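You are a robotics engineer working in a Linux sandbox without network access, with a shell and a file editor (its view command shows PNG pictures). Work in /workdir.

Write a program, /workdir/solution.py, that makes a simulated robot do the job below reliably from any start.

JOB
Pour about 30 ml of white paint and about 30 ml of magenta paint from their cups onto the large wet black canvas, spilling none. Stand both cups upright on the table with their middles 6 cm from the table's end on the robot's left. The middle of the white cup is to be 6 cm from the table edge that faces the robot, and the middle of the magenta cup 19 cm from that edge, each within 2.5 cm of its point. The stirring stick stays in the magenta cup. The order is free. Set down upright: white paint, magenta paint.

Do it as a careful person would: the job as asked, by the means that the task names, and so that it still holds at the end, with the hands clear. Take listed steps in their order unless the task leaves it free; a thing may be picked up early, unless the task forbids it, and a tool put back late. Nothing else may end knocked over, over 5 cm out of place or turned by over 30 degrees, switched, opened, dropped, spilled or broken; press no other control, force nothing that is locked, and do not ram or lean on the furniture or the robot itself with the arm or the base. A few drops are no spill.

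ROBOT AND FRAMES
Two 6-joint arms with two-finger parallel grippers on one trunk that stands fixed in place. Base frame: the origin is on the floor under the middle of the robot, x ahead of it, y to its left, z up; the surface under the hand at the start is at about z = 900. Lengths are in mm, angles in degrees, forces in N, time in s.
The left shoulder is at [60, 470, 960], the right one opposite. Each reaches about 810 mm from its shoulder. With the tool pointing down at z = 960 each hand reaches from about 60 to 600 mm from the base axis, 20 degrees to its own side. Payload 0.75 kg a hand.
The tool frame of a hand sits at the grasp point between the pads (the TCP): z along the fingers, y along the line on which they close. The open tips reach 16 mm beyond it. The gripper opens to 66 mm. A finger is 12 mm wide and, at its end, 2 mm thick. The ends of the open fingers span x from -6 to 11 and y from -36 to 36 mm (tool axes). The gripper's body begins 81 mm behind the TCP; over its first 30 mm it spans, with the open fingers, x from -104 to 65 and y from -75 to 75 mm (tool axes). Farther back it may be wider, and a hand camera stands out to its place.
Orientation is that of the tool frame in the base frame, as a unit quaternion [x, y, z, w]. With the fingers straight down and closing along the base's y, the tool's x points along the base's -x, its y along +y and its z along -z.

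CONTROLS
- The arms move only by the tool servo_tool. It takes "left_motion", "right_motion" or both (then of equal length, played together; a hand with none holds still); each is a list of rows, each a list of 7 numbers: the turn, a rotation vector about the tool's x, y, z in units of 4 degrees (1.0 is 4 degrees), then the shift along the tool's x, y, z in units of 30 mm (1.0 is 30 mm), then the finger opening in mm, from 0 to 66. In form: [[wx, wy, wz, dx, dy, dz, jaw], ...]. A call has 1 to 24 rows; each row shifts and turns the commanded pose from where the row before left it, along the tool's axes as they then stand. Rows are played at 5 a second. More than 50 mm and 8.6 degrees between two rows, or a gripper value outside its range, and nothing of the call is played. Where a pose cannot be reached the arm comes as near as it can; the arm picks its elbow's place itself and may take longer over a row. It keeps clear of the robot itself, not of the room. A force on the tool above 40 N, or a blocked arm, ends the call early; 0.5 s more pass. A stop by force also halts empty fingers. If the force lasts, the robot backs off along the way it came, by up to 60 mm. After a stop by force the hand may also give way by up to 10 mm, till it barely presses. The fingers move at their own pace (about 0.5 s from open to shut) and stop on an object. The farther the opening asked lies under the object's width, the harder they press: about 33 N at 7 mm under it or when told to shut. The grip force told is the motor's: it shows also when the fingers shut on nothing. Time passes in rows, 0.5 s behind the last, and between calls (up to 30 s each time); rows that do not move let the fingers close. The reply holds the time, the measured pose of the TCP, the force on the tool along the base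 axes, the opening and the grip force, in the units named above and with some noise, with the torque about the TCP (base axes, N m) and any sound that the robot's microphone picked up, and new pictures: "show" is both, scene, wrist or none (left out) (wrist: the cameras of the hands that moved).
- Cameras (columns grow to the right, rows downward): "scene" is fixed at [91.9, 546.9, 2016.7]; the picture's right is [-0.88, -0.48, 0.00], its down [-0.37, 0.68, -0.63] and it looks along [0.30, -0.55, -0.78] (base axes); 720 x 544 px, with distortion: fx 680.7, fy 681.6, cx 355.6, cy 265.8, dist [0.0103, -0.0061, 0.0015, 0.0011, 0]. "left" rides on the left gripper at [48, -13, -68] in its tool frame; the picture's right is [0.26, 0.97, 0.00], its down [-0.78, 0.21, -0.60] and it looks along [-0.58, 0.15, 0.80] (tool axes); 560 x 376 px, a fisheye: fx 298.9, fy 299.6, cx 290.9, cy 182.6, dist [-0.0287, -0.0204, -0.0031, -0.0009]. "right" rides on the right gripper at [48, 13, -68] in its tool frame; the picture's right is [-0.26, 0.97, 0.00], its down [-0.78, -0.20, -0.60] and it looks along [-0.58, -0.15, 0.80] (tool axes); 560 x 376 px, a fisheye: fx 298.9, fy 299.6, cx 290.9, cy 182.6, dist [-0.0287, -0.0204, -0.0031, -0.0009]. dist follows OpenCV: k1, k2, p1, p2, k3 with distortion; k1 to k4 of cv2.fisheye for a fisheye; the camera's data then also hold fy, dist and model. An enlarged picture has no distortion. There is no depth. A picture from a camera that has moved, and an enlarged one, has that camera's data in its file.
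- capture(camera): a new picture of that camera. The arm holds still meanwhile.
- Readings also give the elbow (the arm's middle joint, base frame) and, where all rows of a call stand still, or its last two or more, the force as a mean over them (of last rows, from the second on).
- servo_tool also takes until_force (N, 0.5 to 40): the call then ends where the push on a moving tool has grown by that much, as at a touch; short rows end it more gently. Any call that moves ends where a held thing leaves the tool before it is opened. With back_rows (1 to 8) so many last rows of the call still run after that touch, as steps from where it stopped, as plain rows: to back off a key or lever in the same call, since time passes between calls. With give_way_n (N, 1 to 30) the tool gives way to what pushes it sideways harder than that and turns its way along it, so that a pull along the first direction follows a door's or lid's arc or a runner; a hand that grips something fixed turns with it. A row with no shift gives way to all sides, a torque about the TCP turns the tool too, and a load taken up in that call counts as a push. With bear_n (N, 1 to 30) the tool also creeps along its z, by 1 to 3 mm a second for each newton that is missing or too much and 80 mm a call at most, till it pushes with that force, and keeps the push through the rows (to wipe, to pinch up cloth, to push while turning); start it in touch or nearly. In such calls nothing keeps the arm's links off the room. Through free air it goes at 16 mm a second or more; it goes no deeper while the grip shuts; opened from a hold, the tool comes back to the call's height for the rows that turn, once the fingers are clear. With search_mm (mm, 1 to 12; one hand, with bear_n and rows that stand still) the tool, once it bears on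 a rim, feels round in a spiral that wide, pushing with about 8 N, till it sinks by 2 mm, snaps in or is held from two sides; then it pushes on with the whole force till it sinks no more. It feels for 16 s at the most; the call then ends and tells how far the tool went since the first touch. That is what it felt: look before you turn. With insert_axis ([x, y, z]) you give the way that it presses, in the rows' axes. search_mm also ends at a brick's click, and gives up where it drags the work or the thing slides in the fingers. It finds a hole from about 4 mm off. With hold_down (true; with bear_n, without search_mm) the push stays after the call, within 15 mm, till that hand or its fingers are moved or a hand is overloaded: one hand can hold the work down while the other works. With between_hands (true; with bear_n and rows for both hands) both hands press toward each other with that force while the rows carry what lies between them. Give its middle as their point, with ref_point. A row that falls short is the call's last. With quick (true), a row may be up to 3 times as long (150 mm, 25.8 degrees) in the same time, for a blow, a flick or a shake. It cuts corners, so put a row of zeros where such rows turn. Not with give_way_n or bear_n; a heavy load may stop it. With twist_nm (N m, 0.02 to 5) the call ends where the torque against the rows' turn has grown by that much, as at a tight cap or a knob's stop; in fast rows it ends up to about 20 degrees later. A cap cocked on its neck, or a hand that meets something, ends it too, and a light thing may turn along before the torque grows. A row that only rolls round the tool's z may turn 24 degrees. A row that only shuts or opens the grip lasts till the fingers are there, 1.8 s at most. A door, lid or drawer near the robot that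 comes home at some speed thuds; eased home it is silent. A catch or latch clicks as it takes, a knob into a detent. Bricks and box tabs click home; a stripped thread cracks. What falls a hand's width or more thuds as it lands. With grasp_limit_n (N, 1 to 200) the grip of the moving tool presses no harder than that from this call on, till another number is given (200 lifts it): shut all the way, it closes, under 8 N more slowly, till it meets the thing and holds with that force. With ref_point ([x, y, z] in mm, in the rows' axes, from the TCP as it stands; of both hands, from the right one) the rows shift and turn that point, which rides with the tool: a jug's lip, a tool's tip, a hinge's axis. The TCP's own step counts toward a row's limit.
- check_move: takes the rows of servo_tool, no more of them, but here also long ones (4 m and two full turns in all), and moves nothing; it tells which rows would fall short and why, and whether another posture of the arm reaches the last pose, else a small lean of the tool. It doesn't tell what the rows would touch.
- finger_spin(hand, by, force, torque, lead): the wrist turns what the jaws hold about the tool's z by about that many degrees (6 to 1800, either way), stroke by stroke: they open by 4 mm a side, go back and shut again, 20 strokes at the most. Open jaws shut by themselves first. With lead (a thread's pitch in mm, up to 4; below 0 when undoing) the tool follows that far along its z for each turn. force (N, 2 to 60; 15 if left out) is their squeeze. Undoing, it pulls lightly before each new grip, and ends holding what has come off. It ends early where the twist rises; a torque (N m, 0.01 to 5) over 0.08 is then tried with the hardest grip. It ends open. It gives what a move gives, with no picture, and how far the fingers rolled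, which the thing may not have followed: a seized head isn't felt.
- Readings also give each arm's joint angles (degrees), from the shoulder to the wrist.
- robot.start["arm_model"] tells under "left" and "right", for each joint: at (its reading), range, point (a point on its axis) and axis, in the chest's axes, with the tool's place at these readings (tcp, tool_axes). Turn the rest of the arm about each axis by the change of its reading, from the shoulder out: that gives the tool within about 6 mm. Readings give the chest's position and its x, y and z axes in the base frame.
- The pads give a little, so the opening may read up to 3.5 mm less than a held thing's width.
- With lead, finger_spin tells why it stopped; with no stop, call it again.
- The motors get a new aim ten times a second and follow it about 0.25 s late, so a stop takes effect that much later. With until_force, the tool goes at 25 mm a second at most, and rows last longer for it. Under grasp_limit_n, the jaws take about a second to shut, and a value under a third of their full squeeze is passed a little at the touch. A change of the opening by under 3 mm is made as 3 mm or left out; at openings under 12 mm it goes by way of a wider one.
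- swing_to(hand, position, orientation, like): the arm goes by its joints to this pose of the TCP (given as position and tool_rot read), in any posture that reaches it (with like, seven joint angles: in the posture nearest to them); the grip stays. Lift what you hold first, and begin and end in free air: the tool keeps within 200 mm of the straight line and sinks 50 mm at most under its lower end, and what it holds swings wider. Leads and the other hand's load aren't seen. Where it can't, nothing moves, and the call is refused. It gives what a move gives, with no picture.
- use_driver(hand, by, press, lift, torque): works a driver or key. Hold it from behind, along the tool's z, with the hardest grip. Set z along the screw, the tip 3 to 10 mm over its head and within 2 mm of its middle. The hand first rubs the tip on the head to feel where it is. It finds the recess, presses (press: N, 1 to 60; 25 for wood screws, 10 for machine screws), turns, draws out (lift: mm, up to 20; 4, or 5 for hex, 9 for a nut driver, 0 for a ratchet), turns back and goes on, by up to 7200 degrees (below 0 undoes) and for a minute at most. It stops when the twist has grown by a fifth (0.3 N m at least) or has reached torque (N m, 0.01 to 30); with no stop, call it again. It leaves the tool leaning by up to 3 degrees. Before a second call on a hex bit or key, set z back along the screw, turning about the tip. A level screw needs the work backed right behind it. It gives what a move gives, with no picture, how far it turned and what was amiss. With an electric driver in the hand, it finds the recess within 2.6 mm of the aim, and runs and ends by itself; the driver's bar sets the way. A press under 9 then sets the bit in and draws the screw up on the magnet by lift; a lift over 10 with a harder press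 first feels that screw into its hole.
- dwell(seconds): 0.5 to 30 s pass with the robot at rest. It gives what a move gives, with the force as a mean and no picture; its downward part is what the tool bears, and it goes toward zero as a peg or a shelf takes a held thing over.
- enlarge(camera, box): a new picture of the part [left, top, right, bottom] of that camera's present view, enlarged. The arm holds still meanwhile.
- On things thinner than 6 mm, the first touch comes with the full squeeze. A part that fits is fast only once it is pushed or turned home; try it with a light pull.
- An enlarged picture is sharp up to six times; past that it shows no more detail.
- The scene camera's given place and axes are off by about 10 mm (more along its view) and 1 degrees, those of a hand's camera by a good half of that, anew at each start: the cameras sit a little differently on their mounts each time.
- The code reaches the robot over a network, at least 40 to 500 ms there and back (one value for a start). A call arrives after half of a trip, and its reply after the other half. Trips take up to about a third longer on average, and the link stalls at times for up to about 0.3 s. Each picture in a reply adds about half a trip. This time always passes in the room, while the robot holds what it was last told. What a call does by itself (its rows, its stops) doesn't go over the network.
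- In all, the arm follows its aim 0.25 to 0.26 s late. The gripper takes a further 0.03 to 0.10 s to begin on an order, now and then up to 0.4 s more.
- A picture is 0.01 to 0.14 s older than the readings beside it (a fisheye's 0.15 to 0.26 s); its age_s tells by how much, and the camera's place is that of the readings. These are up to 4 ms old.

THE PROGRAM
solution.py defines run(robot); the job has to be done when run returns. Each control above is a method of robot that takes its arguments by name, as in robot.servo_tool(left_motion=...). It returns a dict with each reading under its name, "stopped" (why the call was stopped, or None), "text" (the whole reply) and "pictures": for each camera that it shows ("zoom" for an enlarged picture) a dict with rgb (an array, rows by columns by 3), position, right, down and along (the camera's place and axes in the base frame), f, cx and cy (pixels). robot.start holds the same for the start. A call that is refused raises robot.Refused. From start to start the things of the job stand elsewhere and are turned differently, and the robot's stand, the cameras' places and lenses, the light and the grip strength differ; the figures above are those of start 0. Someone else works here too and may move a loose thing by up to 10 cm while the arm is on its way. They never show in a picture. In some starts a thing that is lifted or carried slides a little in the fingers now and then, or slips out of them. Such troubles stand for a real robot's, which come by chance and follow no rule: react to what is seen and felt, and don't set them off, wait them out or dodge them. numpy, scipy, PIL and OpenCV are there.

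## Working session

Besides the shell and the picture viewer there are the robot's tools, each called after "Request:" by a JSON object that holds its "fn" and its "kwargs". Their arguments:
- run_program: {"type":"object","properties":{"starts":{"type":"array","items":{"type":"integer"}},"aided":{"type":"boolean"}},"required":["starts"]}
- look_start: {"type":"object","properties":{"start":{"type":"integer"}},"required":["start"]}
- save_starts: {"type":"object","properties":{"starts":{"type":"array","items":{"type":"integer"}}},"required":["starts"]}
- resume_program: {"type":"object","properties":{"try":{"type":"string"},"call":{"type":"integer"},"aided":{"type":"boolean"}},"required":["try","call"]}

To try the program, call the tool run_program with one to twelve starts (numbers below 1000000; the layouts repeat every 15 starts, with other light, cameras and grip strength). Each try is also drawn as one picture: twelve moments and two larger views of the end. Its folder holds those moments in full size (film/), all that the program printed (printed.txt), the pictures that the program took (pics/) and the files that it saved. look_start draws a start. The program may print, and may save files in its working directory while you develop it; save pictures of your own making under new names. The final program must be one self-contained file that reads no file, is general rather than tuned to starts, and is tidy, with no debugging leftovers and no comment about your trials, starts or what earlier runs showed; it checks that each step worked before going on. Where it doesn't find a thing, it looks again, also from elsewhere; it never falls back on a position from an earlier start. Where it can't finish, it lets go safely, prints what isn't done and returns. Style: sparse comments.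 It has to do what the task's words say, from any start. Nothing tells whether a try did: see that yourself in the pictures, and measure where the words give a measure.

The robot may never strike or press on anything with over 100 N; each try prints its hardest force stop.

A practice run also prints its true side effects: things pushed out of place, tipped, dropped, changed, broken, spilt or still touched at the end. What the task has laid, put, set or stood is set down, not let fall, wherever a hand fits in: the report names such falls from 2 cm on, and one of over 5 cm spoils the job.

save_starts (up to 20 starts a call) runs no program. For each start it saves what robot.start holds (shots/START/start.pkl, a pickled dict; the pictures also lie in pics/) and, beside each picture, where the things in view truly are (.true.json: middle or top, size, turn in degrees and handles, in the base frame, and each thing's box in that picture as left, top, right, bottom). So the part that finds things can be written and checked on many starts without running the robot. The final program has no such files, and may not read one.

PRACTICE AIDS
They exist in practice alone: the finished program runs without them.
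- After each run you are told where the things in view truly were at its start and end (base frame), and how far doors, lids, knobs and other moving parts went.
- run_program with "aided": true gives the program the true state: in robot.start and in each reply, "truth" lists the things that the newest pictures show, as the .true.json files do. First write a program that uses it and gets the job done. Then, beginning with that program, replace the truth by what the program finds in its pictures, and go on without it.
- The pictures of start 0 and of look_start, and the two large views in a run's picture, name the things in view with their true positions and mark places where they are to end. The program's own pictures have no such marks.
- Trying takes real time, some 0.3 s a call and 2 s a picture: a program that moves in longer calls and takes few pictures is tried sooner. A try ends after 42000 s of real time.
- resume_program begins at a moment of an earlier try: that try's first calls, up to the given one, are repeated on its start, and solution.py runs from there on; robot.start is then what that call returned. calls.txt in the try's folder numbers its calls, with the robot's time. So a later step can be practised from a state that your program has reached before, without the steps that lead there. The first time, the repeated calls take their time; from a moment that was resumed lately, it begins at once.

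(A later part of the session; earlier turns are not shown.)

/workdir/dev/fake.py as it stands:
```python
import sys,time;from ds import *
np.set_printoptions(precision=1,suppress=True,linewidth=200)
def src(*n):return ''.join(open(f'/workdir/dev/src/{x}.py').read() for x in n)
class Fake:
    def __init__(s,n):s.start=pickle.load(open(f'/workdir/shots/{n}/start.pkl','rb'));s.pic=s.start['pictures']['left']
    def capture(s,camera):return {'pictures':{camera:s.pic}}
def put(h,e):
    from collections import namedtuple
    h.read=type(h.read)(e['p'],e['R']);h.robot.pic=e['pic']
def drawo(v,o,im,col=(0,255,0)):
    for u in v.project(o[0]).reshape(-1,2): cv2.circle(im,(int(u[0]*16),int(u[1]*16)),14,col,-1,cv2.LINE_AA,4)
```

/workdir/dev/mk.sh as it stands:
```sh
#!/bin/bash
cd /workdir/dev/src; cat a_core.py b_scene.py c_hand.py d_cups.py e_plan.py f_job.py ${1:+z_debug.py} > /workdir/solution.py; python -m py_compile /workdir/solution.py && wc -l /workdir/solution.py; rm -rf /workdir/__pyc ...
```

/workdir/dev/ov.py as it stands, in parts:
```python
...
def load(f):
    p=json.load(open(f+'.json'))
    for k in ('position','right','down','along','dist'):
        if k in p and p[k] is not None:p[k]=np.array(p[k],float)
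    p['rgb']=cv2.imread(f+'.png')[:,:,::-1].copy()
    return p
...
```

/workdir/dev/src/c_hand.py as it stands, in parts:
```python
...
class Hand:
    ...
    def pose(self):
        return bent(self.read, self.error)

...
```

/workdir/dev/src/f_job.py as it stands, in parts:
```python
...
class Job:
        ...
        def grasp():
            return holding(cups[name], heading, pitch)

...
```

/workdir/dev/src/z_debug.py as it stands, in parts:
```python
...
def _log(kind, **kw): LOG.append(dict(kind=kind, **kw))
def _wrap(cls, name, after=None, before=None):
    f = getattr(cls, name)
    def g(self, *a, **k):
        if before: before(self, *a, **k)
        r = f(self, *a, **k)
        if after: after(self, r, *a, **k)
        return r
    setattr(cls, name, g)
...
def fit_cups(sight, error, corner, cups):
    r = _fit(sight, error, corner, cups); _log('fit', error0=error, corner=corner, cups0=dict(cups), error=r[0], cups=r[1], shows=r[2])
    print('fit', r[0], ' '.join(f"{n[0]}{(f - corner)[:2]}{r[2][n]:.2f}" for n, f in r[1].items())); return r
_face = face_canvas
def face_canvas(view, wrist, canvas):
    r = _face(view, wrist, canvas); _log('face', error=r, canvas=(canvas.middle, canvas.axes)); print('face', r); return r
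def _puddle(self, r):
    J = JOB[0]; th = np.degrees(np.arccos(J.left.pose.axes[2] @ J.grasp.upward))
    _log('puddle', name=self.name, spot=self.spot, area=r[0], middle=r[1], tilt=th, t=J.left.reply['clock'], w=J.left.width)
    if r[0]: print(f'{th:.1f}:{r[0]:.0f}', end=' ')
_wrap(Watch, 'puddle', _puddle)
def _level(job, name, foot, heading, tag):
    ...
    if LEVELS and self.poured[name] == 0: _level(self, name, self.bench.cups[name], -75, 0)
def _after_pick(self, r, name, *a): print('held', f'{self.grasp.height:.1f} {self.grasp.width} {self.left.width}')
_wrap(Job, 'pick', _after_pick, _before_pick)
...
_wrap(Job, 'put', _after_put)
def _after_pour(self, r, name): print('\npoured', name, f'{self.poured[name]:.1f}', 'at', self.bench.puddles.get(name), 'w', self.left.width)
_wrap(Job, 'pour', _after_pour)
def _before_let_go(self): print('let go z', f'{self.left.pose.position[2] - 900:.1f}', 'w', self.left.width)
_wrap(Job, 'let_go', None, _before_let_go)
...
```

View /tmp/a.png

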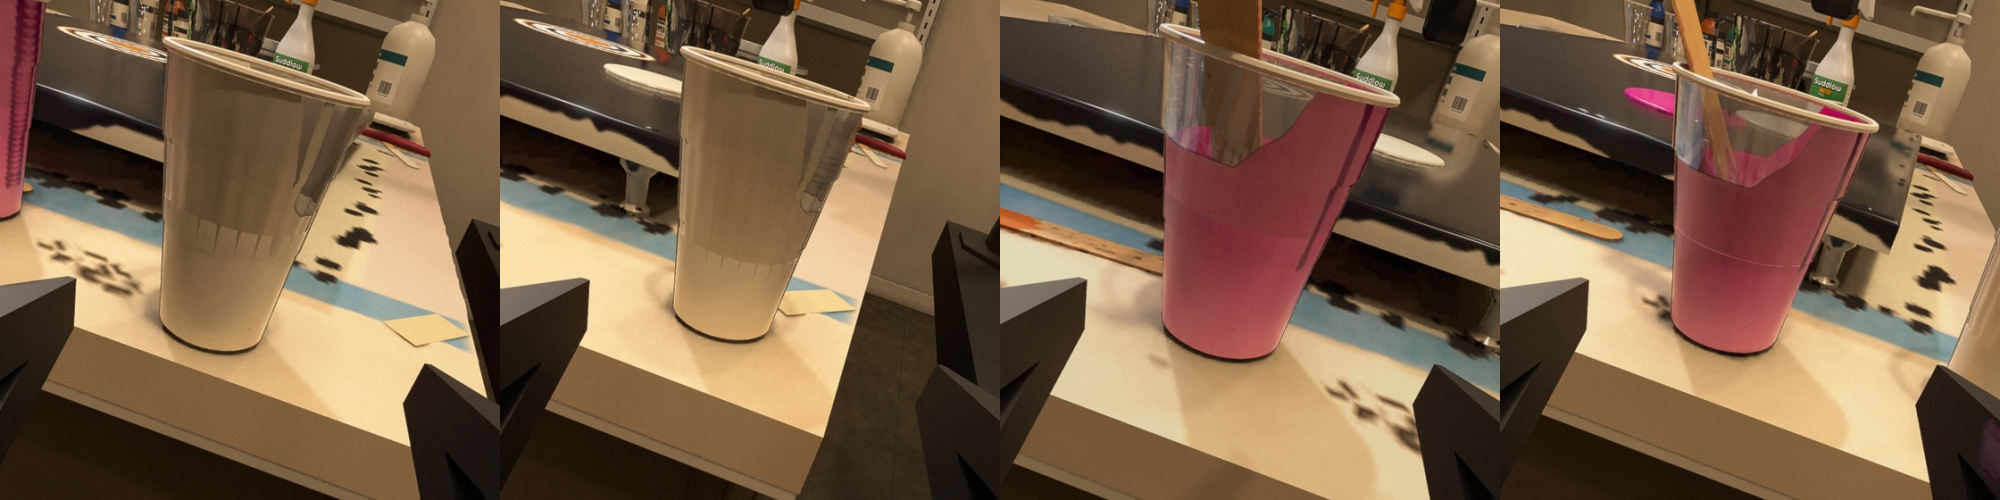

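```bash
cd /workdir/dev; python - <<'E'
s=open('src/z_debug.py').read()
s=s.replace('''    print('fit', r[0], ' '.join(f"{n[0]}{(f - corner)[:2]}{r[2][n]:.2f}" for n, f in r[1].items())); return r''','''    return r''')
s=s.replace("; print('face', r); return r","; return r")
s=s.replace("    if r[0]: print(f'{th:.1f}:{r[0]:.0f}', end=' ')\n","")
s=s.replace('''print('\\npoured', name, f'{self.poured[name]:.1f}', 'at', self.bench.puddles.get(name), 'w', self.left.width)''','''print('poured', name, f'{self.poured[name]:.1f}')''')
s=s.replace('''def _before_let_go(self): print('let go z', f'{self.left.pose.position[2] - 900:.1f}', 'w', self.left.width)''','''def _before_let_go(self): _log('letgo', z=self.left.pose.position[2] - 900, w=self.left.width)
def _spot(self, r, name, pitch): _log('spot', name=name, spot=r[0], pose=tuple(r[1]), canvas=(self.canvas.middle.copy(), self.canvas.axes), corner=self.corner)
_wrap(Bench, 'spot_for', _spot)''')
s=s.replace('''print('held', f'{self.grasp.height:.1f} {self.grasp.width} {self.left.width}')''','''_log('held', name=name, grasp=tuple(self.grasp))''')
open('src/z_debug.py','w').write(s)
E
./mk.sh d
```

```text
963 /workdir/solution.py
```

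Request:
{"fn": "run_program", "kwargs": {"starts": [1,2,3,4,5,7]}}

```text
start 1: the program ran to its end; ended at 406 s after 207 calls; force stops 1, the hardest at 50 N; side effects: cup magenta was dropped, not set down; picture: runs/013_start1/film.png
truly, at the start (base frame, mm): white paint cup middle [449.0, 122.0, 948.0], turned 23.0 degrees; large wet canvas middle [609.0, -209.0, 925.0], turned 5.0 degrees; island top middle [879.0, -541.0, 881.0], turned 90.0 degrees; magenta paint cup middle [559.0, 116.0, 947.0], turned 90.0 degrees; white-dipped stirring stick middle [339.0, -589.0, 901.0], turned -75.0 degrees; silicone spatula middle [440.0, -704.0, 907.0], turned -8.0 degrees
truly, at the end (base frame, mm): white paint cup middle [346.0, 124.0, 948.0], turned 32.0 degrees; large wet canvas middle [609.0, -209.0, 925.0], turned 5.0 degrees; island top middle [879.0, -541.0, 881.0], turned 90.0 degrees; magenta paint cup middle [605.0, -28.0, 997.0], turned 96.0 degrees; white-dipped stirring stick middle [339.0, -589.0, 901.0], turned -75.0 degrees; silicone spatula middle [440.0, -704.0, 907.0], turned -8.0 degrees; magenta-dipped stirring stick middle [598.0, -13.0, 1020.0], turned 117.0 degrees; navy-dipped stirring stick middle [670.0, -682.0, 971.0], turned -157.0 degrees; copper-dipped stirring stick middle [625.0, 83.0, 901.0], turned -174.0 degrees; measuring jug middle [697.0, -675.0, 962.0], turned -171.0 degrees
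truly, parts that move: torch gas knob turns from 0 (shut) to 90 (open) degrees: 0 at the start, 0 to 0 on the way, 0 at the end; torch igniter button slides from 0 (shut) to 6 (open) mm: -0 at the start, -0 to -0 on the way, -0 at the end
pick white -80.0 15.0
poured white 28.2
pick magenta -80.0 15.0
poured magenta 30.7
the left hand stopped in row 3 (left hand): the force on the tool passed its limit at 50 N (the readings are from after the stop); the commanded pose is now the measured one
Not done: the magenta cup does not stand at its place

start 2: the program ran to its end; ended at 496 s after 272 calls; force stops 0; side effects: none; picture: runs/013_start2/film.png
truly, at the start (base frame, mm): white paint cup middle [438.0, 206.0, 948.0], turned 179.0 degrees; large wet canvas middle [619.0, -235.0, 925.0], turned 10.0 degrees; island top middle [879.0, -491.0, 881.0], turned 90.0 degrees; magenta paint cup middle [559.0, 166.0, 947.0], turned 90.0 degrees; white-dipped stirring stick middle [339.0, -539.0, 901.0], turned -75.0 degrees; silicone spatula middle [440.0, -654.0, 907.0], turned -8.0 degrees; magenta-dipped stirring stick middle [564.0, 183.0, 971.0], turned 75.0 degrees; navy-dipped stirring stick middle [670.0, -632.0, 971.0], turned -157.0 degrees
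truly, at the end (base frame, mm): white paint cup middle [350.0, 177.0, 948.0], turned 180.0 degrees; large wet canvas middle [619.0, -235.0, 925.0], turned 10.0 degrees; island top middle [879.0, -491.0, 881.0], turned 90.0 degrees; magenta paint cup middle [486.0, 166.0, 947.0], turned 113.0 degrees; white-dipped stirring stick middle [339.0, -539.0, 901.0], turned -75.0 degrees; silicone spatula middle [440.0, -654.0, 907.0], turned -8.0 degrees; magenta-dipped stirring stick middle [498.0, 155.0, 970.0], turned -39.0 degrees; navy-dipped stirring stick middle [670.0, -632.0, 971.0], turned -157.0 degrees; measuring jug middle [697.0, -625.0, 962.0], turned -171.0 degrees
truly, parts that move: torch gas knob turns from 0 (shut) to 90 (open) degrees: 0 at the start, 0 to 0 on the way, 0 at the end; torch igniter button slides from 0 (shut) to 6 (open) mm: -0 at the start, -0 to -0 on the way, -0 at the end
pick white -70.0 15.0
poured white 31.0
pick magenta -75.0 15.0
poured magenta 28.1
pick magenta -80.0 15.0

start 3: the program ran to its end; ended at 431 s after 251 calls; force stops 0; side effects: cup magenta tipped; stick magenta on the floor; spilled 77 ml or g; spilled 77 ml, and the words allow no drop; cup magenta was dropped, not set down; stick magenta was dropped, not set down; picture: runs/013_start3/film.png
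truly, at the start (base frame, mm): white paint cup middle [462.0, 138.0, 948.0], turned -26.0 degrees; large wet canvas middle [564.0, -258.0, 925.0], turned 5.0 degrees; island top middle [879.0, -541.0, 881.0], turned 90.0 degrees; magenta paint cup middle [559.0, 116.0, 947.0], turned 90.0 degrees; white-dipped stirring stick middle [339.0, -589.0, 901.0], turned -75.0 degrees; silicone spatula middle [440.0, -704.0, 907.0], turned -8.0 degrees
truly, at the end (base frame, mm): white paint cup middle [353.0, 120.0, 948.0], turned -47.0 degrees; large wet canvas middle [568.0, -281.0, 926.0], turned 5.0 degrees; island top middle [879.0, -541.0, 881.0], turned 90.0 degrees; magenta paint cup middle [494.0, 291.0, 29.0], turned -150.0 degrees; white-dipped stirring stick middle [339.0, -589.0, 901.0], turned -75.0 degrees; gold paint cup middle [731.0, 116.0, 948.0], turned 90.0 degrees; gold-dipped stirring stick middle [742.0, 104.0, 970.0], turned -47.0 degrees; copper-dipped stirring stick middle [625.0, 83.0, 901.0], turned -174.0 degrees; silicone spatula middle [440.0, -704.0, 907.0], turned -8.0 degrees; navy-dipped stirring stick middle [670.0, -682.0, 971.0], turned -157.0 degrees; measuring jug middle [697.0, -675.0, 962.0], turned -171.0 degrees; torch gas knob middle [855.0, 95.0, 1039.0], turned to 0.0 degrees (shut 0.0, open 90.0); torch igniter button middle [884.0, 142.0, 1008.0], slid to -0.0 (shut 0.0, open 6.0)
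truly, parts that move: torch gas knob turns from 0 (shut) to 90 (open) degrees: 0 at the start, 0 to 0 on the way, 0 at the end; torch igniter button slides from 0 (shut) to 6 (open) mm: -0 at the start, -0 to -0 on the way, -0 at the end
pick white -50.0 15.0
poured white 29.9
pick magenta -75.0 15.0
poured magenta 28.1
Not done: the magenta cup does not stand at its place

start 4: the program ran to its end; ended at 146 s after 92 calls; force stops 0; side effects: none; picture: runs/013_start4/film.png
truly, at the start (base frame, mm): white paint cup middle [428.0, 197.0, 948.0], turned -75.0 degrees; large wet canvas middle [554.0, -184.0, 925.0], turned 172.0 degrees; island top middle [879.0, -491.0, 881.0], turned 90.0 degrees; magenta paint cup middle [559.0, 166.0, 947.0], turned 90.0 degrees; white-dipped stirring stick middle [339.0, -539.0, 901.0], turned -75.0 degrees; silicone spatula middle [440.0, -654.0, 907.0], turned -8.0 degrees; magenta-dipped stirring stick middle [564.0, 183.0, 971.0], turned 75.0 degrees; navy-dipped stirring stick middle [670.0, -632.0, 971.0], turned -157.0 degrees
truly, at the end (base frame, mm): white paint cup middle [428.0, 197.0, 948.0], turned -75.0 degrees; large wet canvas middle [554.0, -184.0, 925.0], turned 172.0 degrees; island top middle [879.0, -491.0, 881.0], turned 90.0 degrees; magenta paint cup middle [559.0, 166.0, 947.0], turned 90.0 degrees; white-dipped stirring stick middle [339.0, -539.0, 901.0], turned -75.0 degrees; magenta-dipped stirring stick middle [564.0, 183.0, 971.0], turned 75.0 degrees; silicone spatula middle [440.0, -654.0, 907.0], turned -8.0 degrees; navy-dipped stirring stick middle [670.0, -632.0, 971.0], turned -157.0 degrees; measuring jug middle [697.0, -625.0, 962.0], turned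 -171.0 degrees
pick white -70.0 15.0
the white cup is not where it was
pick white -70.0 15.0
the white cup is not where it was
pick white -70.0 15.0
the white cup is not where it was
pick white -70.0 15.0
the white cup is not where it was
pick white -70.0 15.0
the white cup is not where it was
pick white -70.0 15.0
the white cup is not where it was
pick white -70.0 15.0
the white cup is not where it was
pick white -70.0 15.0
the white cup is not where it was
Not done: the white paint is not poured
Not done: the magenta paint is not poured

start 5: the program ran to its end; ended at 484 s after 279 calls; force stops 0; side effects: none; picture: runs/013_start5/film.png
truly, at the start (base frame, mm): white paint cup middle [519.0, 252.0, 948.0], turned 5.0 degrees; large wet canvas middle [569.0, -240.0, 908.0], turned -1.0 degrees; island top middle [929.0, -441.0, 881.0], turned 90.0 degrees; magenta paint cup middle [609.0, 216.0, 947.0], turned 90.0 degrees; white-dipped stirring stick middle [389.0, -489.0, 901.0], turned -74.0 degrees; silicone spatula middle [490.0, -604.0, 907.0], turned -8.0 degrees; magenta-dipped stirring stick middle [614.0, 233.0, 971.0], turned 75.0 degrees
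truly, at the end (base frame, mm): white paint cup middle [388.0, 232.0, 948.0], turned -5.0 degrees; large wet canvas middle [569.0, -240.0, 908.0], turned -1.0 degrees; island top middle [929.0, -441.0, 881.0], turned 90.0 degrees; magenta paint cup middle [617.0, 217.0, 947.0], turned 91.0 degrees; white-dipped stirring stick middle [389.0, -489.0, 901.0], turned -74.0 degrees; silicone spatula middle [490.0, -604.0, 907.0], turned -8.0 degrees; magenta-dipped stirring stick middle [621.0, 233.0, 970.0], turned 82.0 degrees; navy-dipped stirring stick middle [720.0, -582.0, 971.0], turned -157.0 degrees; copper-dipped stirring stick middle [675.0, 183.0, 901.0], turned -174.0 degrees; measuring jug middle [747.0, -575.0, 962.0], turned -171.0 degrees; gold paint cup middle [781.0, 216.0, 948.0], turned 90.0 degrees
truly, parts that move: torch gas knob turns from 0 (shut) to 90 (open) degrees: 0 at the start, 0 to 0 on the way, 0 at the end; torch igniter button slides from 0 (shut) to 6 (open) mm: -0 at the start, -0 to -0 on the way, -0 at the end
pick white -60.0 15.0
poured white 29.7
pick magenta -80.0 15.0
the fingers missed the magenta cup
pick magenta -75.0 15.0
the magenta cup is not where it was
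pick magenta -75.0 15.0
the magenta cup is not where it was
pick magenta -75.0 15.0
the magenta cup is not where it was
pick magenta -80.0 15.0
the fingers missed the magenta cup
pick magenta -75.0 15.0
the fingers missed the magenta cup
pick magenta -75.0 15.0
the fingers missed the magenta cup
Not done: the magenta paint is not poured

start 7: the program ran to its end; ended at 284 s after 179 calls; force stops 0; side effects: none; picture: runs/013_start7/film.png
truly, at the start (base frame, mm): white paint cup middle [454.0, 195.0, 948.0], turned -99.0 degrees; large wet canvas middle [568.0, -150.0, 925.0], turned -179.0 degrees; island top middle [879.0, -491.0, 881.0], turned 90.0 degrees; magenta paint cup middle [559.0, 166.0, 947.0], turned 90.0 degrees; white-dipped stirring stick middle [339.0, -539.0, 901.0], turned -75.0 degrees; silicone spatula middle [440.0, -654.0, 907.0], turned -8.0 degrees; magenta-dipped stirring stick middle [564.0, 183.0, 971.0], turned 75.0 degrees; navy-dipped stirring stick middle [670.0, -632.0, 971.0], turned -157.0 degrees
truly, at the end (base frame, mm): white paint cup middle [350.0, 177.0, 948.0], turned -104.0 degrees; large wet canvas middle [567.0, -148.0, 925.0], turned -179.0 degrees; island top middle [879.0, -491.0, 881.0], turned 90.0 degrees; magenta paint cup middle [478.0, 177.0, 947.0], turned 92.0 degrees; white-dipped stirring stick middle [339.0, -539.0, 901.0], turned -75.0 degrees; magenta-dipped stirring stick middle [469.0, 190.0, 970.0], turned 124.0 degrees; silicone spatula middle [440.0, -654.0, 907.0], turned -8.0 degrees; navy-dipped stirring stick middle [670.0, -632.0, 971.0], turned -157.0 degrees; measuring jug middle [697.0, -625.0, 962.0], turned -171.0 degrees
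truly, parts that move: torch gas knob turns from 0 (shut) to 90 (open) degrees: 0 at the start, 0 to 0 on the way, 0 at the end; torch igniter button slides from 0 (shut) to 6 (open) mm: -0 at the start, -0 to -0 on the way, -0 at the end
pick white -65.0 15.0
poured white 29.4
pick magenta -75.0 15.0
poured magenta 32.1
```

```bash
cd /workdir/dev; cat > tr.py <<'E'
from fake import *
from scipy.spatial.transform import Rotation as Ro
L=pickle.load(open(glob.glob(f'/workdir/runs/{sys.argv[1]}/log.pkl')[0],'rb'));t0,t1=map(float,sys.argv[2:4]);on=False;side=sys.argv[4] if len(sys.argv)>4 else 'left'
np.set_printoptions(precision=0)
for e in L:
    if 't' in e:on=t0<=e['t']<=t1
    if not on:continue
    if e['kind']=='steer' and e['side']==side:
        print(f"{e['t']:.0f} true{e['true'][0]} lag{e['read'][0]-e['aim'][0]} rot{np.degrees(Ro.from_matrix(e['read'][1]@e['aim'][1].T).as_rotvec())} q{np.delete(e['q'],2)} F{np.array(e['F'])} w{e['w']} g{e['g']}")
    elif e['kind']=='puddle':print(f"   tilt {e['tilt']:.1f} area {e['area']:.0f}")
    elif e['kind']=='fit':
        with np.printoptions(precision=1):print('   fit',e['error'],' '.join(f"{n[0]}{(f-e['corner'])[:2]}{e['shows'][n]:.2f}" for n,f in e['cups'].items()))
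    elif e['kind']=='held':print('   held',e['grasp'][:2])
E
python tr.py 013_start1 205 400 | grep -v "tilt.*area 0" | cut -c1-150
```

```text
206 true[ 280.  429. 1008.] lag[ -1. 126.  -7.] rot[ 2. -1. -1.] q[-41. -14. 147.  65.  92.  44.] F[-4. -7. -1.] w65.9 g0.0
207 true[303. 404. 954.] lag[ -3. 129.  -6.] rot[ 2. -1. -1.] q[-33.  14. 147.  75.  94.  18.] F[-8. -4.  6.] w65.9 g0.0
210 true[308. 315. 951.] lag[  0. 131. -13.] rot[ 2. -1. -1.] q[-10.  14. 153.  98.  89.  14.] F[ 5.  4. -4.] w65.9 g0.1
212 true[305. 286. 954.] lag[ -1. 131. -17.] rot[ 2. -0. -1.] q[ -1.  12. 154. 106.  87.  14.] F[  8.   3. -13.] w65.9 g0.3
213 true[305. 277. 957.] lag[ -2. 131. -18.] rot[ 2. -0. -1.] q[  2.  12. 154. 109.  86.  15.] F[  3.   3. -14.] w65.9 g0.1
218 true[ 381.  538. 1158.] lag[ -1. 118.  -2.] rot[ 2. -1. -1.] q[-40.   3.  92.  63. 114.  74.] F[ -8. -10.  -6.] w65.9 g0.1
220 true[ 382.  462. 1148.] lag[ -1. 126. -13.] rot[ 2.  0. -1.] q[-30.  -4. 103.  65. 104.  77.] F[11. 10.  3.] w65.9 g0.0
222 true[ 382.  431. 1156.] lag[ -1. 125. -13.] rot[ 2.  0. -1.] q[-26.  -7. 104.  67. 100.  80.] F[11.  8.  2.] w65.9 g0.0
   fit [ 1.9 -0.4 -2.  -3.2  9.8  5.3] o[449.5 -71.8]0.67 m[280.8 -82.5]0.56 w[ 58.4 -67.6]0.54
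228 true[523. 377. 952.] lag[ -3. 125.  -8.] rot[ 3. -0. -1.] q[-12.  35. 102.  92.  87.  43.] F[-13.  -2.   5.] w65.9 g0.0
231 true[527. 291. 953.] lag[ -2. 127. -13.] rot[ 2. -1. -1.] q[ -1.  35. 103. 103.  81.  41.] F[7. 2. 1.] w65.9 g0.0
232 true[526. 263. 951.] lag[ -3. 127. -19.] rot[ 2. -0. -1.] q[  3.  35. 104. 106.  78.  40.] F[ 8.  1. -2.] w65.9 g0.0
234 true[525. 255. 951.] lag[ -4. 127. -26.] rot[ 2.  1. -1.] q[  4.  35. 104. 107.  77.  41.] F[ 6.  2. -6.] w65.9 g0.0
237 true[537. 392. 995.] lag[  1. 123. -24.] rot[ 2.  1. -1.] q[-13.  29.  90.  76.  84.  63.] F[ 1. -1. -8.] w65.9 g0.1
239 true[540. 369. 992.] lag[ -0. 127. -14.] rot[ 2.  0. -1.] q[-10.  29.  90.  77.  81.  62.] F[10.  3.  0.] w65.9 g0.1
241 true[540. 278. 988.] lag[ -2. 126. -28.] rot[ 3.  1. -1.] q[ 2. 29. 93. 84. 72. 62.] F[15.  2. -6.] w65.9 g0.0
243 true[538. 251. 994.] lag[ -4. 125. -34.] rot[ 3.  2. -1.] q[ 5. 28. 93. 86. 69. 64.] F[ 2.  1. -8.] w65.9 g0.1
244 true[ 539.  244. 1001.] lag[ -5. 125. -36.] rot[ 3.  2. -1.] q[ 6. 28. 92. 87. 69. 64.] F[ 2.  1. -8.] w65.9 g0.1
   fit [ 2.1 -1.3 -2.6 -0.2  3.7  6.9] m[275.1 -79. ]0.48
248 true[544. 184. 983.] lag[ -6. 127. -16.] rot[ 3. -1. -1.] q[12. 31. 91. 93. 62. 59.] F[-15.   5.   3.] w65.9 g0.1
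   fit [ 2.  -2.6 -2.4 -0.5  3.5  4.7] m[275.4 -77.6]0.47
251 true[550. 161. 957.] lag[ -7. 128. -17.] rot[ 3. -1. -1.] q[15. 35. 88. 93. 60. 61.] F[-14.   5.   4.] w65.9 g0.1
253 true[552. 145. 952.] lag[ -8. 128. -18.] rot[ 3. -1. -1.] q[17. 37. 86. 94. 59. 63.] F[-14.   6.   3.] w65.9 g0.0
254 true[560. 118. 944.] lag[ -6. 129. -20.] rot[ 3. -1. -1.] q[20. 41. 81. 95. 57. 64.] F[-15.   8.   3.] w65.9 g0.0
258 true[561. 117. 944.] lag[ -5. 128. -20.] rot[ 3. -1. -1.] q[20. 41. 81. 95. 56. 64.] F[-11.   6.   5.] w55.1 g2.1
261 true[ 562.  113. 1015.] lag[ -4. 123. -49.] rot[ 4.  2. -1.] q[20. 35. 76. 86. 56. 80.] F[ 2.  0. -9.] w54.3 g4.1
263 true[ 558.  236. 1117.] lag[ -1. 118. -38.] rot[ 3.  2. -1.] q[ 6. 23. 74. 75. 72. 92.] F[ 2. -3. -9.] w54.3 g3.6
266 true[ 550.  155. 1160.] lag[ -8. 120. -21.] rot[ 3. -0. -1.] q[16. 24. 67. 74. 63. 98.] F[-8.  5. -2.] w54.3 g4.2
268 true[ 557.  128. 1155.] lag[ -7. 119. -23.] rot[ 3. -1. -1.] q[ 19.  27.  63.  74.  61. 100.] F[1. 1. 2.] w54.3 g3.6
   held (np.float64(15.0), np.float64(44.4404394552314))
277 true[ 582.   38. 1143.] lag[ -9. 119. -27.] rot[ 3. -0. -1.] q[ 31.  34.  52.  56.  39. 122.] F[-20.  12.  -6.] w54.3 g3.3
280 true[ 586.   41. 1042.] lag[ -5. 123. -33.] rot[ 3. -0. -1.] q[32. 34. 72. 84. 25. 69.] F[10. -5.  1.] w54.3 g3.1
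282 true[ 586.   42. 1024.] lag[ -6. 123. -36.] rot[ 3.  0. -1.] q[ 33.  34.  77. 106.  20.  28.] F[ 5. -3. -3.] w54.3 g3.2
285 true[ 586.  -46. 1053.] lag[ -9. 122. -32.] rot[ 3. -0. -1.] q[41. 44. 54. 73. 13. 66.] F[-12.   9.   6.] w54.3 g3.5
286 true[ 592.  -71. 1058.] lag[ -6. 123. -33.] rot[ 3. -1. -1.] q[43. 50. 42. 49. 13. 92.] F[-18.   9.   4.] w54.3 g3.8
288 true[ 590.  -80. 1058.] lag[ -8. 121. -34.] rot[ 3. -0. -1.] q[ 43.  52.  38.  40.  14. 101.] F[-20.  12.   2.] w54.3 g3.5
290 true[ 590.  -81. 1053.] lag[ -8. 121. -39.] rot[ 4.  0. -1.] q[44. 52. 39. 38. 14. 98.] F[ 2. -2.  1.] w54.3 g4.0
293 true[ 590.  -81. 1053.] lag[ -8. 120. -39.] rot[ 4. -0. -1.] q[44. 52. 39. 38. 13. 96.] F[ 5. -0.  1.] w54.3 g3.5
297 true[ 590.  -81. 1051.] lag[ -8. 120. -41.] rot[ 4. -0. -1.] q[44. 53. 39. 39. 13. 95.] F[ 9. -4.  1.] w54.3 g4.4
300 true[ 591.  -81. 1050.] lag[ -7. 120. -43.] rot[ 4.  0. -1.] q[44. 53. 39. 36. 13. 96.] F[ 6. -3. -1.] w54.3 g4.0
303 true[ 590.  -81. 1049.] lag[ -8. 120. -44.] rot[ 4.  0. -1.] q[44. 53. 39. 36. 13. 96.] F[ 8. -2. -1.] w54.3 g3.8
307 true[ 590.  -81. 1048.] lag[ -8. 120. -44.] rot[ 4.  0. -1.] q[44. 53. 39. 36. 13. 95.] F[ 5. -2. -1.] w54.3 g3.4
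310 true[ 590.  -81. 1048.] lag[ -8. 120. -44.] rot[ 4.  0. -1.] q[44. 53. 39. 35. 12. 95.] F[-5.  2. -0.] w54.3 g3.5
313 true[ 590.  -82. 1046.] lag[ -8. 120. -47.] rot[ 4.  1. -1.] q[44. 53. 40. 36. 12. 93.] F[12. -5. -2.] w54.3 g3.9
317 true[ 590.  -81. 1045.] lag[ -8. 120. -47.] rot[ 4.  0. -1.] q[44. 53. 40. 35. 12. 93.] F[ 2. -1. -1.] w54.3 g4.0
320 true[ 591.  -81. 1045.] lag[ -7. 121. -47.] rot[ 4.  0. -1.] q[44. 53. 40. 32. 12. 94.] F[ 5. -0. -2.] w54.3 g4.2
323 true[ 591.  -81. 1045.] lag[ -7. 121. -47.] rot[ 4.  0. -1.] q[44. 52. 40. 31. 12. 95.] F[ 2. -1. -2.] w54.3 g4.0
   tilt 55.3 area 280
327 true[ 591.  -81. 1046.] lag[ -7. 120. -47.] rot[ 4.  0. -1.] q[44. 52. 40. 31. 11. 94.] F[12. -6. -2.] w54.3 g4.0
   tilt 56.1 area 1044
330 true[ 591.  -81. 1045.] lag[ -8. 120. -47.] rot[ 4.  0. -1.] q[44. 52. 40. 30. 11. 94.] F[ 8. -3. -2.] w54.3 g4.4
   tilt 57.3 area 2139
334 true[ 590.  -81. 1045.] lag[ -8. 120. -48.] rot[ 4.  0. -1.] q[44. 52. 40. 28. 11. 94.] F[ 5. -2. -1.] w54.3 g4.6
   tilt 58.5 area 3338
337 true[ 591.  -81. 1045.] lag[ -8. 120. -48.] rot[ 4.  1. -1.] q[44. 52. 40. 27. 11. 94.] F[ 8. -4.  0.] w54.3 g3.7
   tilt 59.1 area 4553
340 true[ 591.  -81. 1044.] lag[ -8. 121. -49.] rot[ 4.  1. -1.] q[44. 52. 40. 26. 11. 95.] F[14. -6. -2.] w54.3 g3.1
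   tilt 60.2 area 5739
344 true[ 591.  -81. 1044.] lag[ -8. 120. -48.] rot[ 4.  1. -1.] q[45. 52. 40. 26. 11. 94.] F[ 9. -3. -1.] w54.3 g2.9
   tilt 60.9 area 6927
347 true[ 590.  -82. 1045.] lag[ -8. 119. -48.] rot[ 4.  0. -1.] q[45. 52. 40. 27. 10. 92.] F[-2.  2. -2.] w54.3 g3.5
   tilt 62.4 area 8142
352 true[ 590.  -83. 1046.] lag[ -9. 119. -47.] rot[ 4.  0. -1.] q[45. 52. 40. 27. 10. 92.] F[-0.  0. -1.] w54.3 g3.5
   tilt 62.5 area 10002
358 true[ 586.   39. 1008.] lag[ -6. 120. -52.] rot[ 4.  1. -1.] q[ 33.  35.  76. 101.  21.  38.] F[ 17. -13.  -7.] w54.3 g3.8
363 true[ 585.   36. 1066.] lag[ -7. 118. -44.] rot[ 4.  1. -1.] q[ 31.  35.  64.  70.  32. 104.] F[-4.  3. -6.] w54.3 g3.5
   tilt 4.2 area 13689
365 true[ 588.   35. 1108.] lag[ -4. 116. -47.] rot[ 4.  1. -0.] q[ 31.  35.  56.  59.  36. 118.] F[-5.  1. -8.] w54.3 g3.1
368 true[ 584.  -38. 1154.] lag[-10. 126. -34.] rot[ 4. -1. -0.] q[ 37.  54.  14.  37.  44. 147.] F[-8.  5.  0.] w54.3 g3.5
369 true[ 584.  -38. 1154.] lag[-15. 156. -35.] rot[ 4. -1. -1.] q[ 38.  54.  14.  36.  44. 147.] F[-8.  4.  0.] w54.3 g3.5
370 true[ 583.  -40. 1153.] lag[-21. 186. -37.] rot[ 5. -2. -1.] q[ 38.  54.  14.  36.  44. 147.] F[-8.  5.  1.] w54.3 g3.2
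371 true[ 583.  -40. 1153.] lag[-27. 215. -38.] rot[ 5. -3. -1.] q[ 38.  54.  13.  36.  44. 148.] F[-2.  2.  3.] w54.3 g4.0
375 true[ 588.  -38. 1085.] lag[-1. -1. 11.] rot[-0. -1. -0.] q[ 37.  50.  32.  44.  38. 138.] F[-12.   9.  -4.] w65.9 g0.1
377 true[ 568.   -1. 1084.] lag[-2. -7. -6.] rot[ 1.  0. -1.] q[ 35.  37.  55.  55.  34. 124.] F[ 24. -15.   2.] w65.9 g0.1
380 true[ 459.  250. 1225.] lag[2. 1. 4.] rot[-1. -1. -0.] q[  9.  -6.  91.  64.  60. 113.] F[14. -4.  6.] w65.9 g0.1
383 true[ 378.  418. 1171.] lag[-4. -0. 11.] rot[-1. -2. -0.] q[-24.  -9. 104.  70. 100.  82.] F[ 1. -2.  5.] w65.9 g0.0
   fit [ 2.  -0.3 -1.9 -1.8  8.2  5.7] o[451.  -77.6]0.61 w[ 59.2 -66.2]0.54
387 true[ 528.  448. 1081.] lag[-4. -0. 11.] rot[-1. -1. -0.] q[-20.  24.  81.  74.  94.  73.] F[-16.  -3.  -2.] w65.9 g0.1
   fit [ 1.  -1.2 -1.6  1.3 20.   5. ] o[466.  -78.7]0.56 w[ 50.5 -80.9]0.46
392 true[ 434.  450. 1091.] lag[2. 1. 2.] rot[-2. -0.  0.] q[-22.  13.  98.  70. 105.  65.] F[16.  4. -2.] w65.9 g0.1
   fit [ 1.2 -0.9 -2.  -2.1 13.   5. ] o[453.3 -72.9]0.57 w[ 53.9 -78.4]0.47
396 true[ 495.  370. 1183.] lag[-7.  1. 13.] rot[-2. -1. -0.] q[-9. 13. 71. 65. 94. 94.] F[-17.  -1.  -6.] w65.9 g0.1
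   fit [ 3.2 -1.1 -1.4  5.9 -5.6  2.1] o[457.9 -73.5]0.54 w[ 76.2 -64.1]0.57
```

View /workdir/runs/013_start1/film.png

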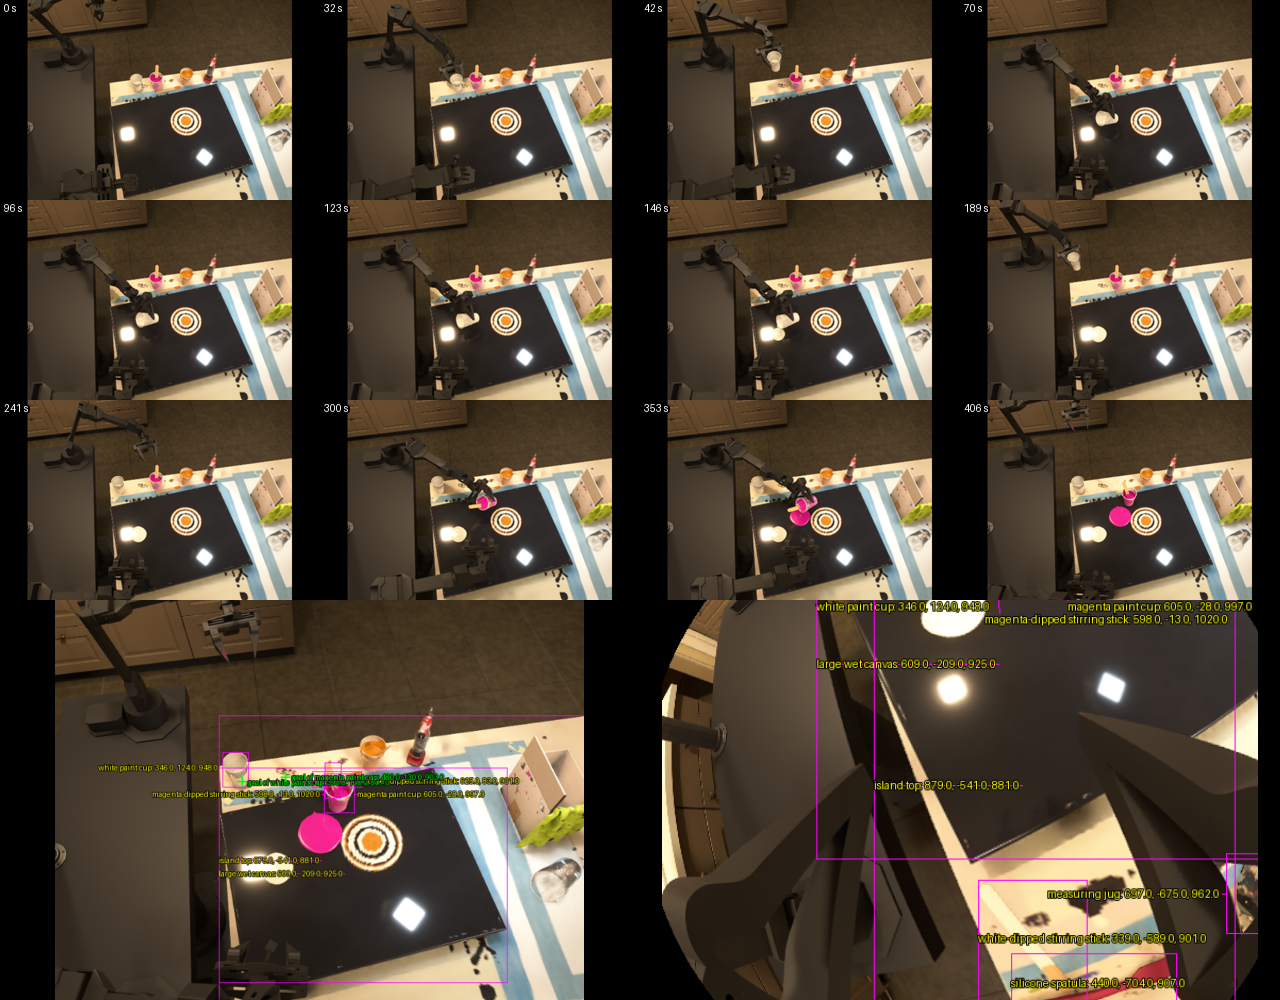

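```bash
cd /workdir/dev; python tr.py 013_start3 335 420 | grep -v "tilt.*area 0" | cut -c1-150; echo; python tr.py 013_start4 0 40| cut -c1-150
```

```text
335 true[ 575.  -68. 1072.] lag[  70.  180. -272.] rot[36. 13. 29.] q[ 43.  60.  13.  24.  47. 154.] F[-5.  4.  0.] w48.1 g3.9
336 true[ 575.  -68. 1074.] lag[  87.  212. -328.] rot[43. 16. 35.] q[ 43.  60.  12.  24.  47. 154.] F[-4.  3.  1.] w48.1 g3.8
340 true[ 411.  139. 1144.] lag[-72.   7. -28.] rot[30. 11. 24.] q[ 45.  -2.  90.  -1.  48. 175.] F[  9. -10.   2.] w48.1 g3.9
343 true[ 362.  215. 1000.] lag[-121.   83.    0.] rot[30. 11. 24.] q[ 41. -13. 129.   7.  19. 165.] F[  9. -10.   0.] w48.1 g4.1
350 true[494. 212. 927.] lag[-115.  169.  -39.] rot[29. 11. 24.] q[ 13.  26. 115. 105.  60.  39.] F[-14.   1.   4.] w48.1 g4.3
353 true[494. 212. 926.] lag[-115.  169.  -39.] rot[29. 11. 24.] q[ 13.  26. 114. 105.  60.  39.] F[-2. -0. -1.] w66.1 g0.0
355 true[483. 257. 929.] lag[-132.  166.  -24.] rot[29. 11. 24.] q[  6.  24. 119. 100.  64.  39.] F[13. -2. -9.] w66.1 g0.0
358 true[ 231.  401. 1130.] lag[-204.   14.  133.] rot[28. 11. 24.] q[-17. -57. 130.  40.  84. 116.] F[ 2. -2. -8.] w66.1 g0.1
360 true[ 272.  330. 1051.] lag[-175.   58.   89.] rot[28.  9. 24.] q[ 10. -52. 152.  58.  43. 104.] F[-2.  6.  8.] w66.1 g0.2
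363 true[380. 369. 961.] lag[-191.  143.   65.] rot[29. 10. 24.] q[-17.   9. 141.  88.  81.  32.] F[-9. -6.  4.] w66.1 g0.1
366 true[447. 335. 922.] lag[-171.  180.   26.] rot[29. 11. 24.] q[ -8.  29. 125.  95.  85.  27.] F[-10.  -2.   6.] w66.1 g0.1
368 true[470. 286. 923.] lag[-149.  178.    1.] rot[28. 10. 24.] q[ -0.  33. 118. 101.  84.  29.] F[-11.   3.   6.] w66.1 g0.1
369 true[470. 261. 929.] lag[-133.  165.  -19.] rot[29. 11. 23.] q[  4.  32. 119. 105.  82.  30.] F[ 12.   1. -10.] w66.1 g0.1
373 true[ 223.  336. 1294.] lag[-169.  -80.  133.] rot[28. 10. 24.] q[ 25. -35.  83.  20.  98. 157.] F[ -4.   4. -16.] w66.1 g0.1
376 true[ 290.  468. 1235.] lag[-223.   -1.  169.] rot[29. 10. 24.] q[-41. -22.  98.  62. 120.  90.] F[ 3. -2.  6.] w66.1 g0.0
379 true[ 355.  491. 1165.] lag[-232.   62.  151.] rot[29. 10. 24.] q[-37.  -7. 102.  62. 113.  74.] F[-1.  2.  6.] w66.1 g0.0
381 true[ 397.  460. 1132.] lag[-217.   86.  122.] rot[29. 10. 24.] q[-28.  -2. 104.  64. 104.  72.] F[0. 2. 5.] w66.1 g0.1
382 true[ 412.  425. 1131.] lag[-200.   84.  102.] rot[29. 10. 24.] q[-22.  -2. 104.  66.  99.  74.] F[-3.  1.  2.] w66.1 g0.0
   fit [ 0.2 -1.8  1.1  2.2  2.5  9.6] o[439.5 -70.5]0.61 w[ 64.8 -69.3]0.61
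387 true[ 328.  462. 1220.] lag[-217.   18.  148.] rot[28. 11. 24.] q[-28. -24.  95.  43. 102. 108.] F[ 2. -2. -9.] w66.1 g0.1
391 true[ 438.  557. 1117.] lag[-258.  127.  151.] rot[28. 11. 24.] q[-38.  11.  87.  58. 106.  74.] F[-11. -11.  -6.] w66.1 g0.2
394 true[ 522.  541. 1042.] lag[-248.  191.  109.] rot[28. 11. 24.] q[-31.  30.  76.  63. 102.  69.] F[-15.  -8.  -1.] w66.1 g0.0
396 true[ 564.  484. 1025.] lag[-221.  203.   73.] rot[28. 11. 24.] q[-23.  35.  73.  67.  97.  70.] F[-17.  -6.  -1.] w66.1 g0.1
397 true[ 575.  443. 1024.] lag[-196.  191.   40.] rot[28. 12. 24.] q[-18.  35.  74.  70.  93.  72.] F[18.  7. -3.] w66.1 g0.1
   fit [-0.7 -1.6  1.4 11.5 19.6 10. ] w[ 52.1 -90.9]0.52 o[452.1 -58.1]0.46 m[ 155.6 -233.8]0.25
403 true[ 249.  410. 1238.] lag[-196.  -33.  147.] rot[28. 11. 24.] q[-24. -37. 102.  50. 111. 114.] F[ 2. -4. -9.] w66.1 g0.0
407 true[ 333.  527. 1154.] lag[-248.   61.  167.] rot[28. 11. 24.] q[-42.  -6. 103.  55. 120.  69.] F[ -8. -10.  -7.] w66.1 g0.1
410 true[ 411.  532. 1080.] lag[-248.  125.  138.] rot[29. 11. 24.] q[-35.  13.  98.  57. 113.  59.] F[-13.  -7.  -2.] w66.1 g0.1
412 true[ 454.  493. 1054.] lag[-227.  148.  105.] rot[29. 11. 24.] q[-27.  19.  96.  62. 107.  58.] F[-15.  -6.  -1.] w66.1 g0.0
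413 true[ 470.  452. 1057.] lag[-205.  142.   83.] rot[28. 11. 24.] q[-21.  19.  95.  66. 103.  60.] F[8. 5. 3.] w66.1 g0.0
   fit [-0.7 -1.8  1.7  6.9 17.2  9.4] o[448.1 -62.9]0.60 w[ 60.8 -86.1]0.55
418 true[ 357.  341. 1267.] lag[-157.  -22.   97.] rot[28. 11. 24.] q[ 12. -13.  71.  26. 102. 142.] F[-10.   4. -16.] w66.1 g0.1

5 true[ 398.  422. 1170.] lag[-2.  2.  0.] rot[ 0.  0. -0.] q[ -0.  -2.  73.  15. 107. 104.] F[-13.   1.  -8.] w66.0 g0.0
10 true[ 413.  457. 1163.] lag[1. 0. 3.] rot[ 0. -1. -0.] q[-28.   0.  93.  66. 104.  79.] F[ 1. -1.  4.] w66.0 g0.1
   fit [ 1.9  2.5  0.4 10.  15.3  4.1] o[483.  -72.4]0.60 m[295.4 -81.8]0.56 w[148.  -45.4]0.45
16 true[425. 329. 964.] lag[1. 2. 3.] rot[ 0. -0. -0.] q[ -7.  20. 130.  98.  88.  27.] F[1. 1. 5.] w66.0 g0.0
18 true[ 410.  336. 1013.] lag[ 1.  3. -4.] rot[-0.  1. -0.] q[ -7.  -1. 133.  90.  72.  49.] F[ 9.  3. -6.] w66.0 g0.1
19 true[ 413.  313. 1007.] lag[-4.  3.  1.] rot[ 0. -0. -0.] q[ -2.  -0. 133.  93.  68.  46.] F[-8.  2.  2.] w66.0 g0.0
   fit [ 3.6  4.3  0.8  8.6 20.5  2.1] m[291.7 -83.3]0.28 w[150.8 -48.5]0.25
23 true[ 414.  313. 1007.] lag[-3.  2.  1.] rot[ 0. -0. -0.] q[ -2.  -0. 133.  93.  68.  46.] F[-8.  3.  2.] w66.0 g0.2
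24 true[ 403.  356. 1012.] lag[ 3.  0. -5.] rot[0. 1. 0.] q[-11.  -2. 134.  86.  75.  48.] F[14.  0. -5.] w66.0 g0.0
26 true[ 358.  484. 1075.] lag[ 2.  1. -3.] rot[-1.  1. -0.] q[-39.  -7. 125.  70. 101.  57.] F[ 2.  0. -8.] w66.0 g0.1
28 true[ 409.  459. 1162.] lag[-3.  2.  2.] rot[-0. -0.  0.] q[-27.  -3.  99.  68. 103.  76.] F[-11.  -5.  -4.] w66.0 g0.0
   fit [ 1.7  2.8 -0.  10.4 13.6  4. ] o[482.1 -72.6]0.51 m[294.9 -80.3]0.51 w[149.1 -45. ]0.46
33 true[426. 330. 963.] lag[2. 2. 3.] rot[ 1. -1.  0.] q[ -7.  20. 130.  98.  88.  27.] F[2. 1. 5.] w66.0 g0.1
35 true[ 414.  335. 1012.] lag[ 4.  2. -5.] rot[-0.  1. -0.] q[ -7.  -0. 132.  90.  72.  48.] F[ 9.  3. -5.] w66.0 g0.1
36 true[ 417.  313. 1006.] lag[-1.  2.  0.] rot[ 0.  0. -0.] q[ -2.   0. 132.  93.  68.  47.] F[-12.   2.   3.] w66.0 g0.1
   fit [ 3.5  4.7  0.8  8.9 18.1  2.8] m[292.6 -82.2]0.13 w[148.9 -45.9]0.24
40 true[ 418.  312. 1007.] lag[0. 1. 1.] rot[ 0.  0. -0.] q[ -2.   1. 132.  93.  68.  47.] F[-9.  2.  2.] w66.0 g0.1
```

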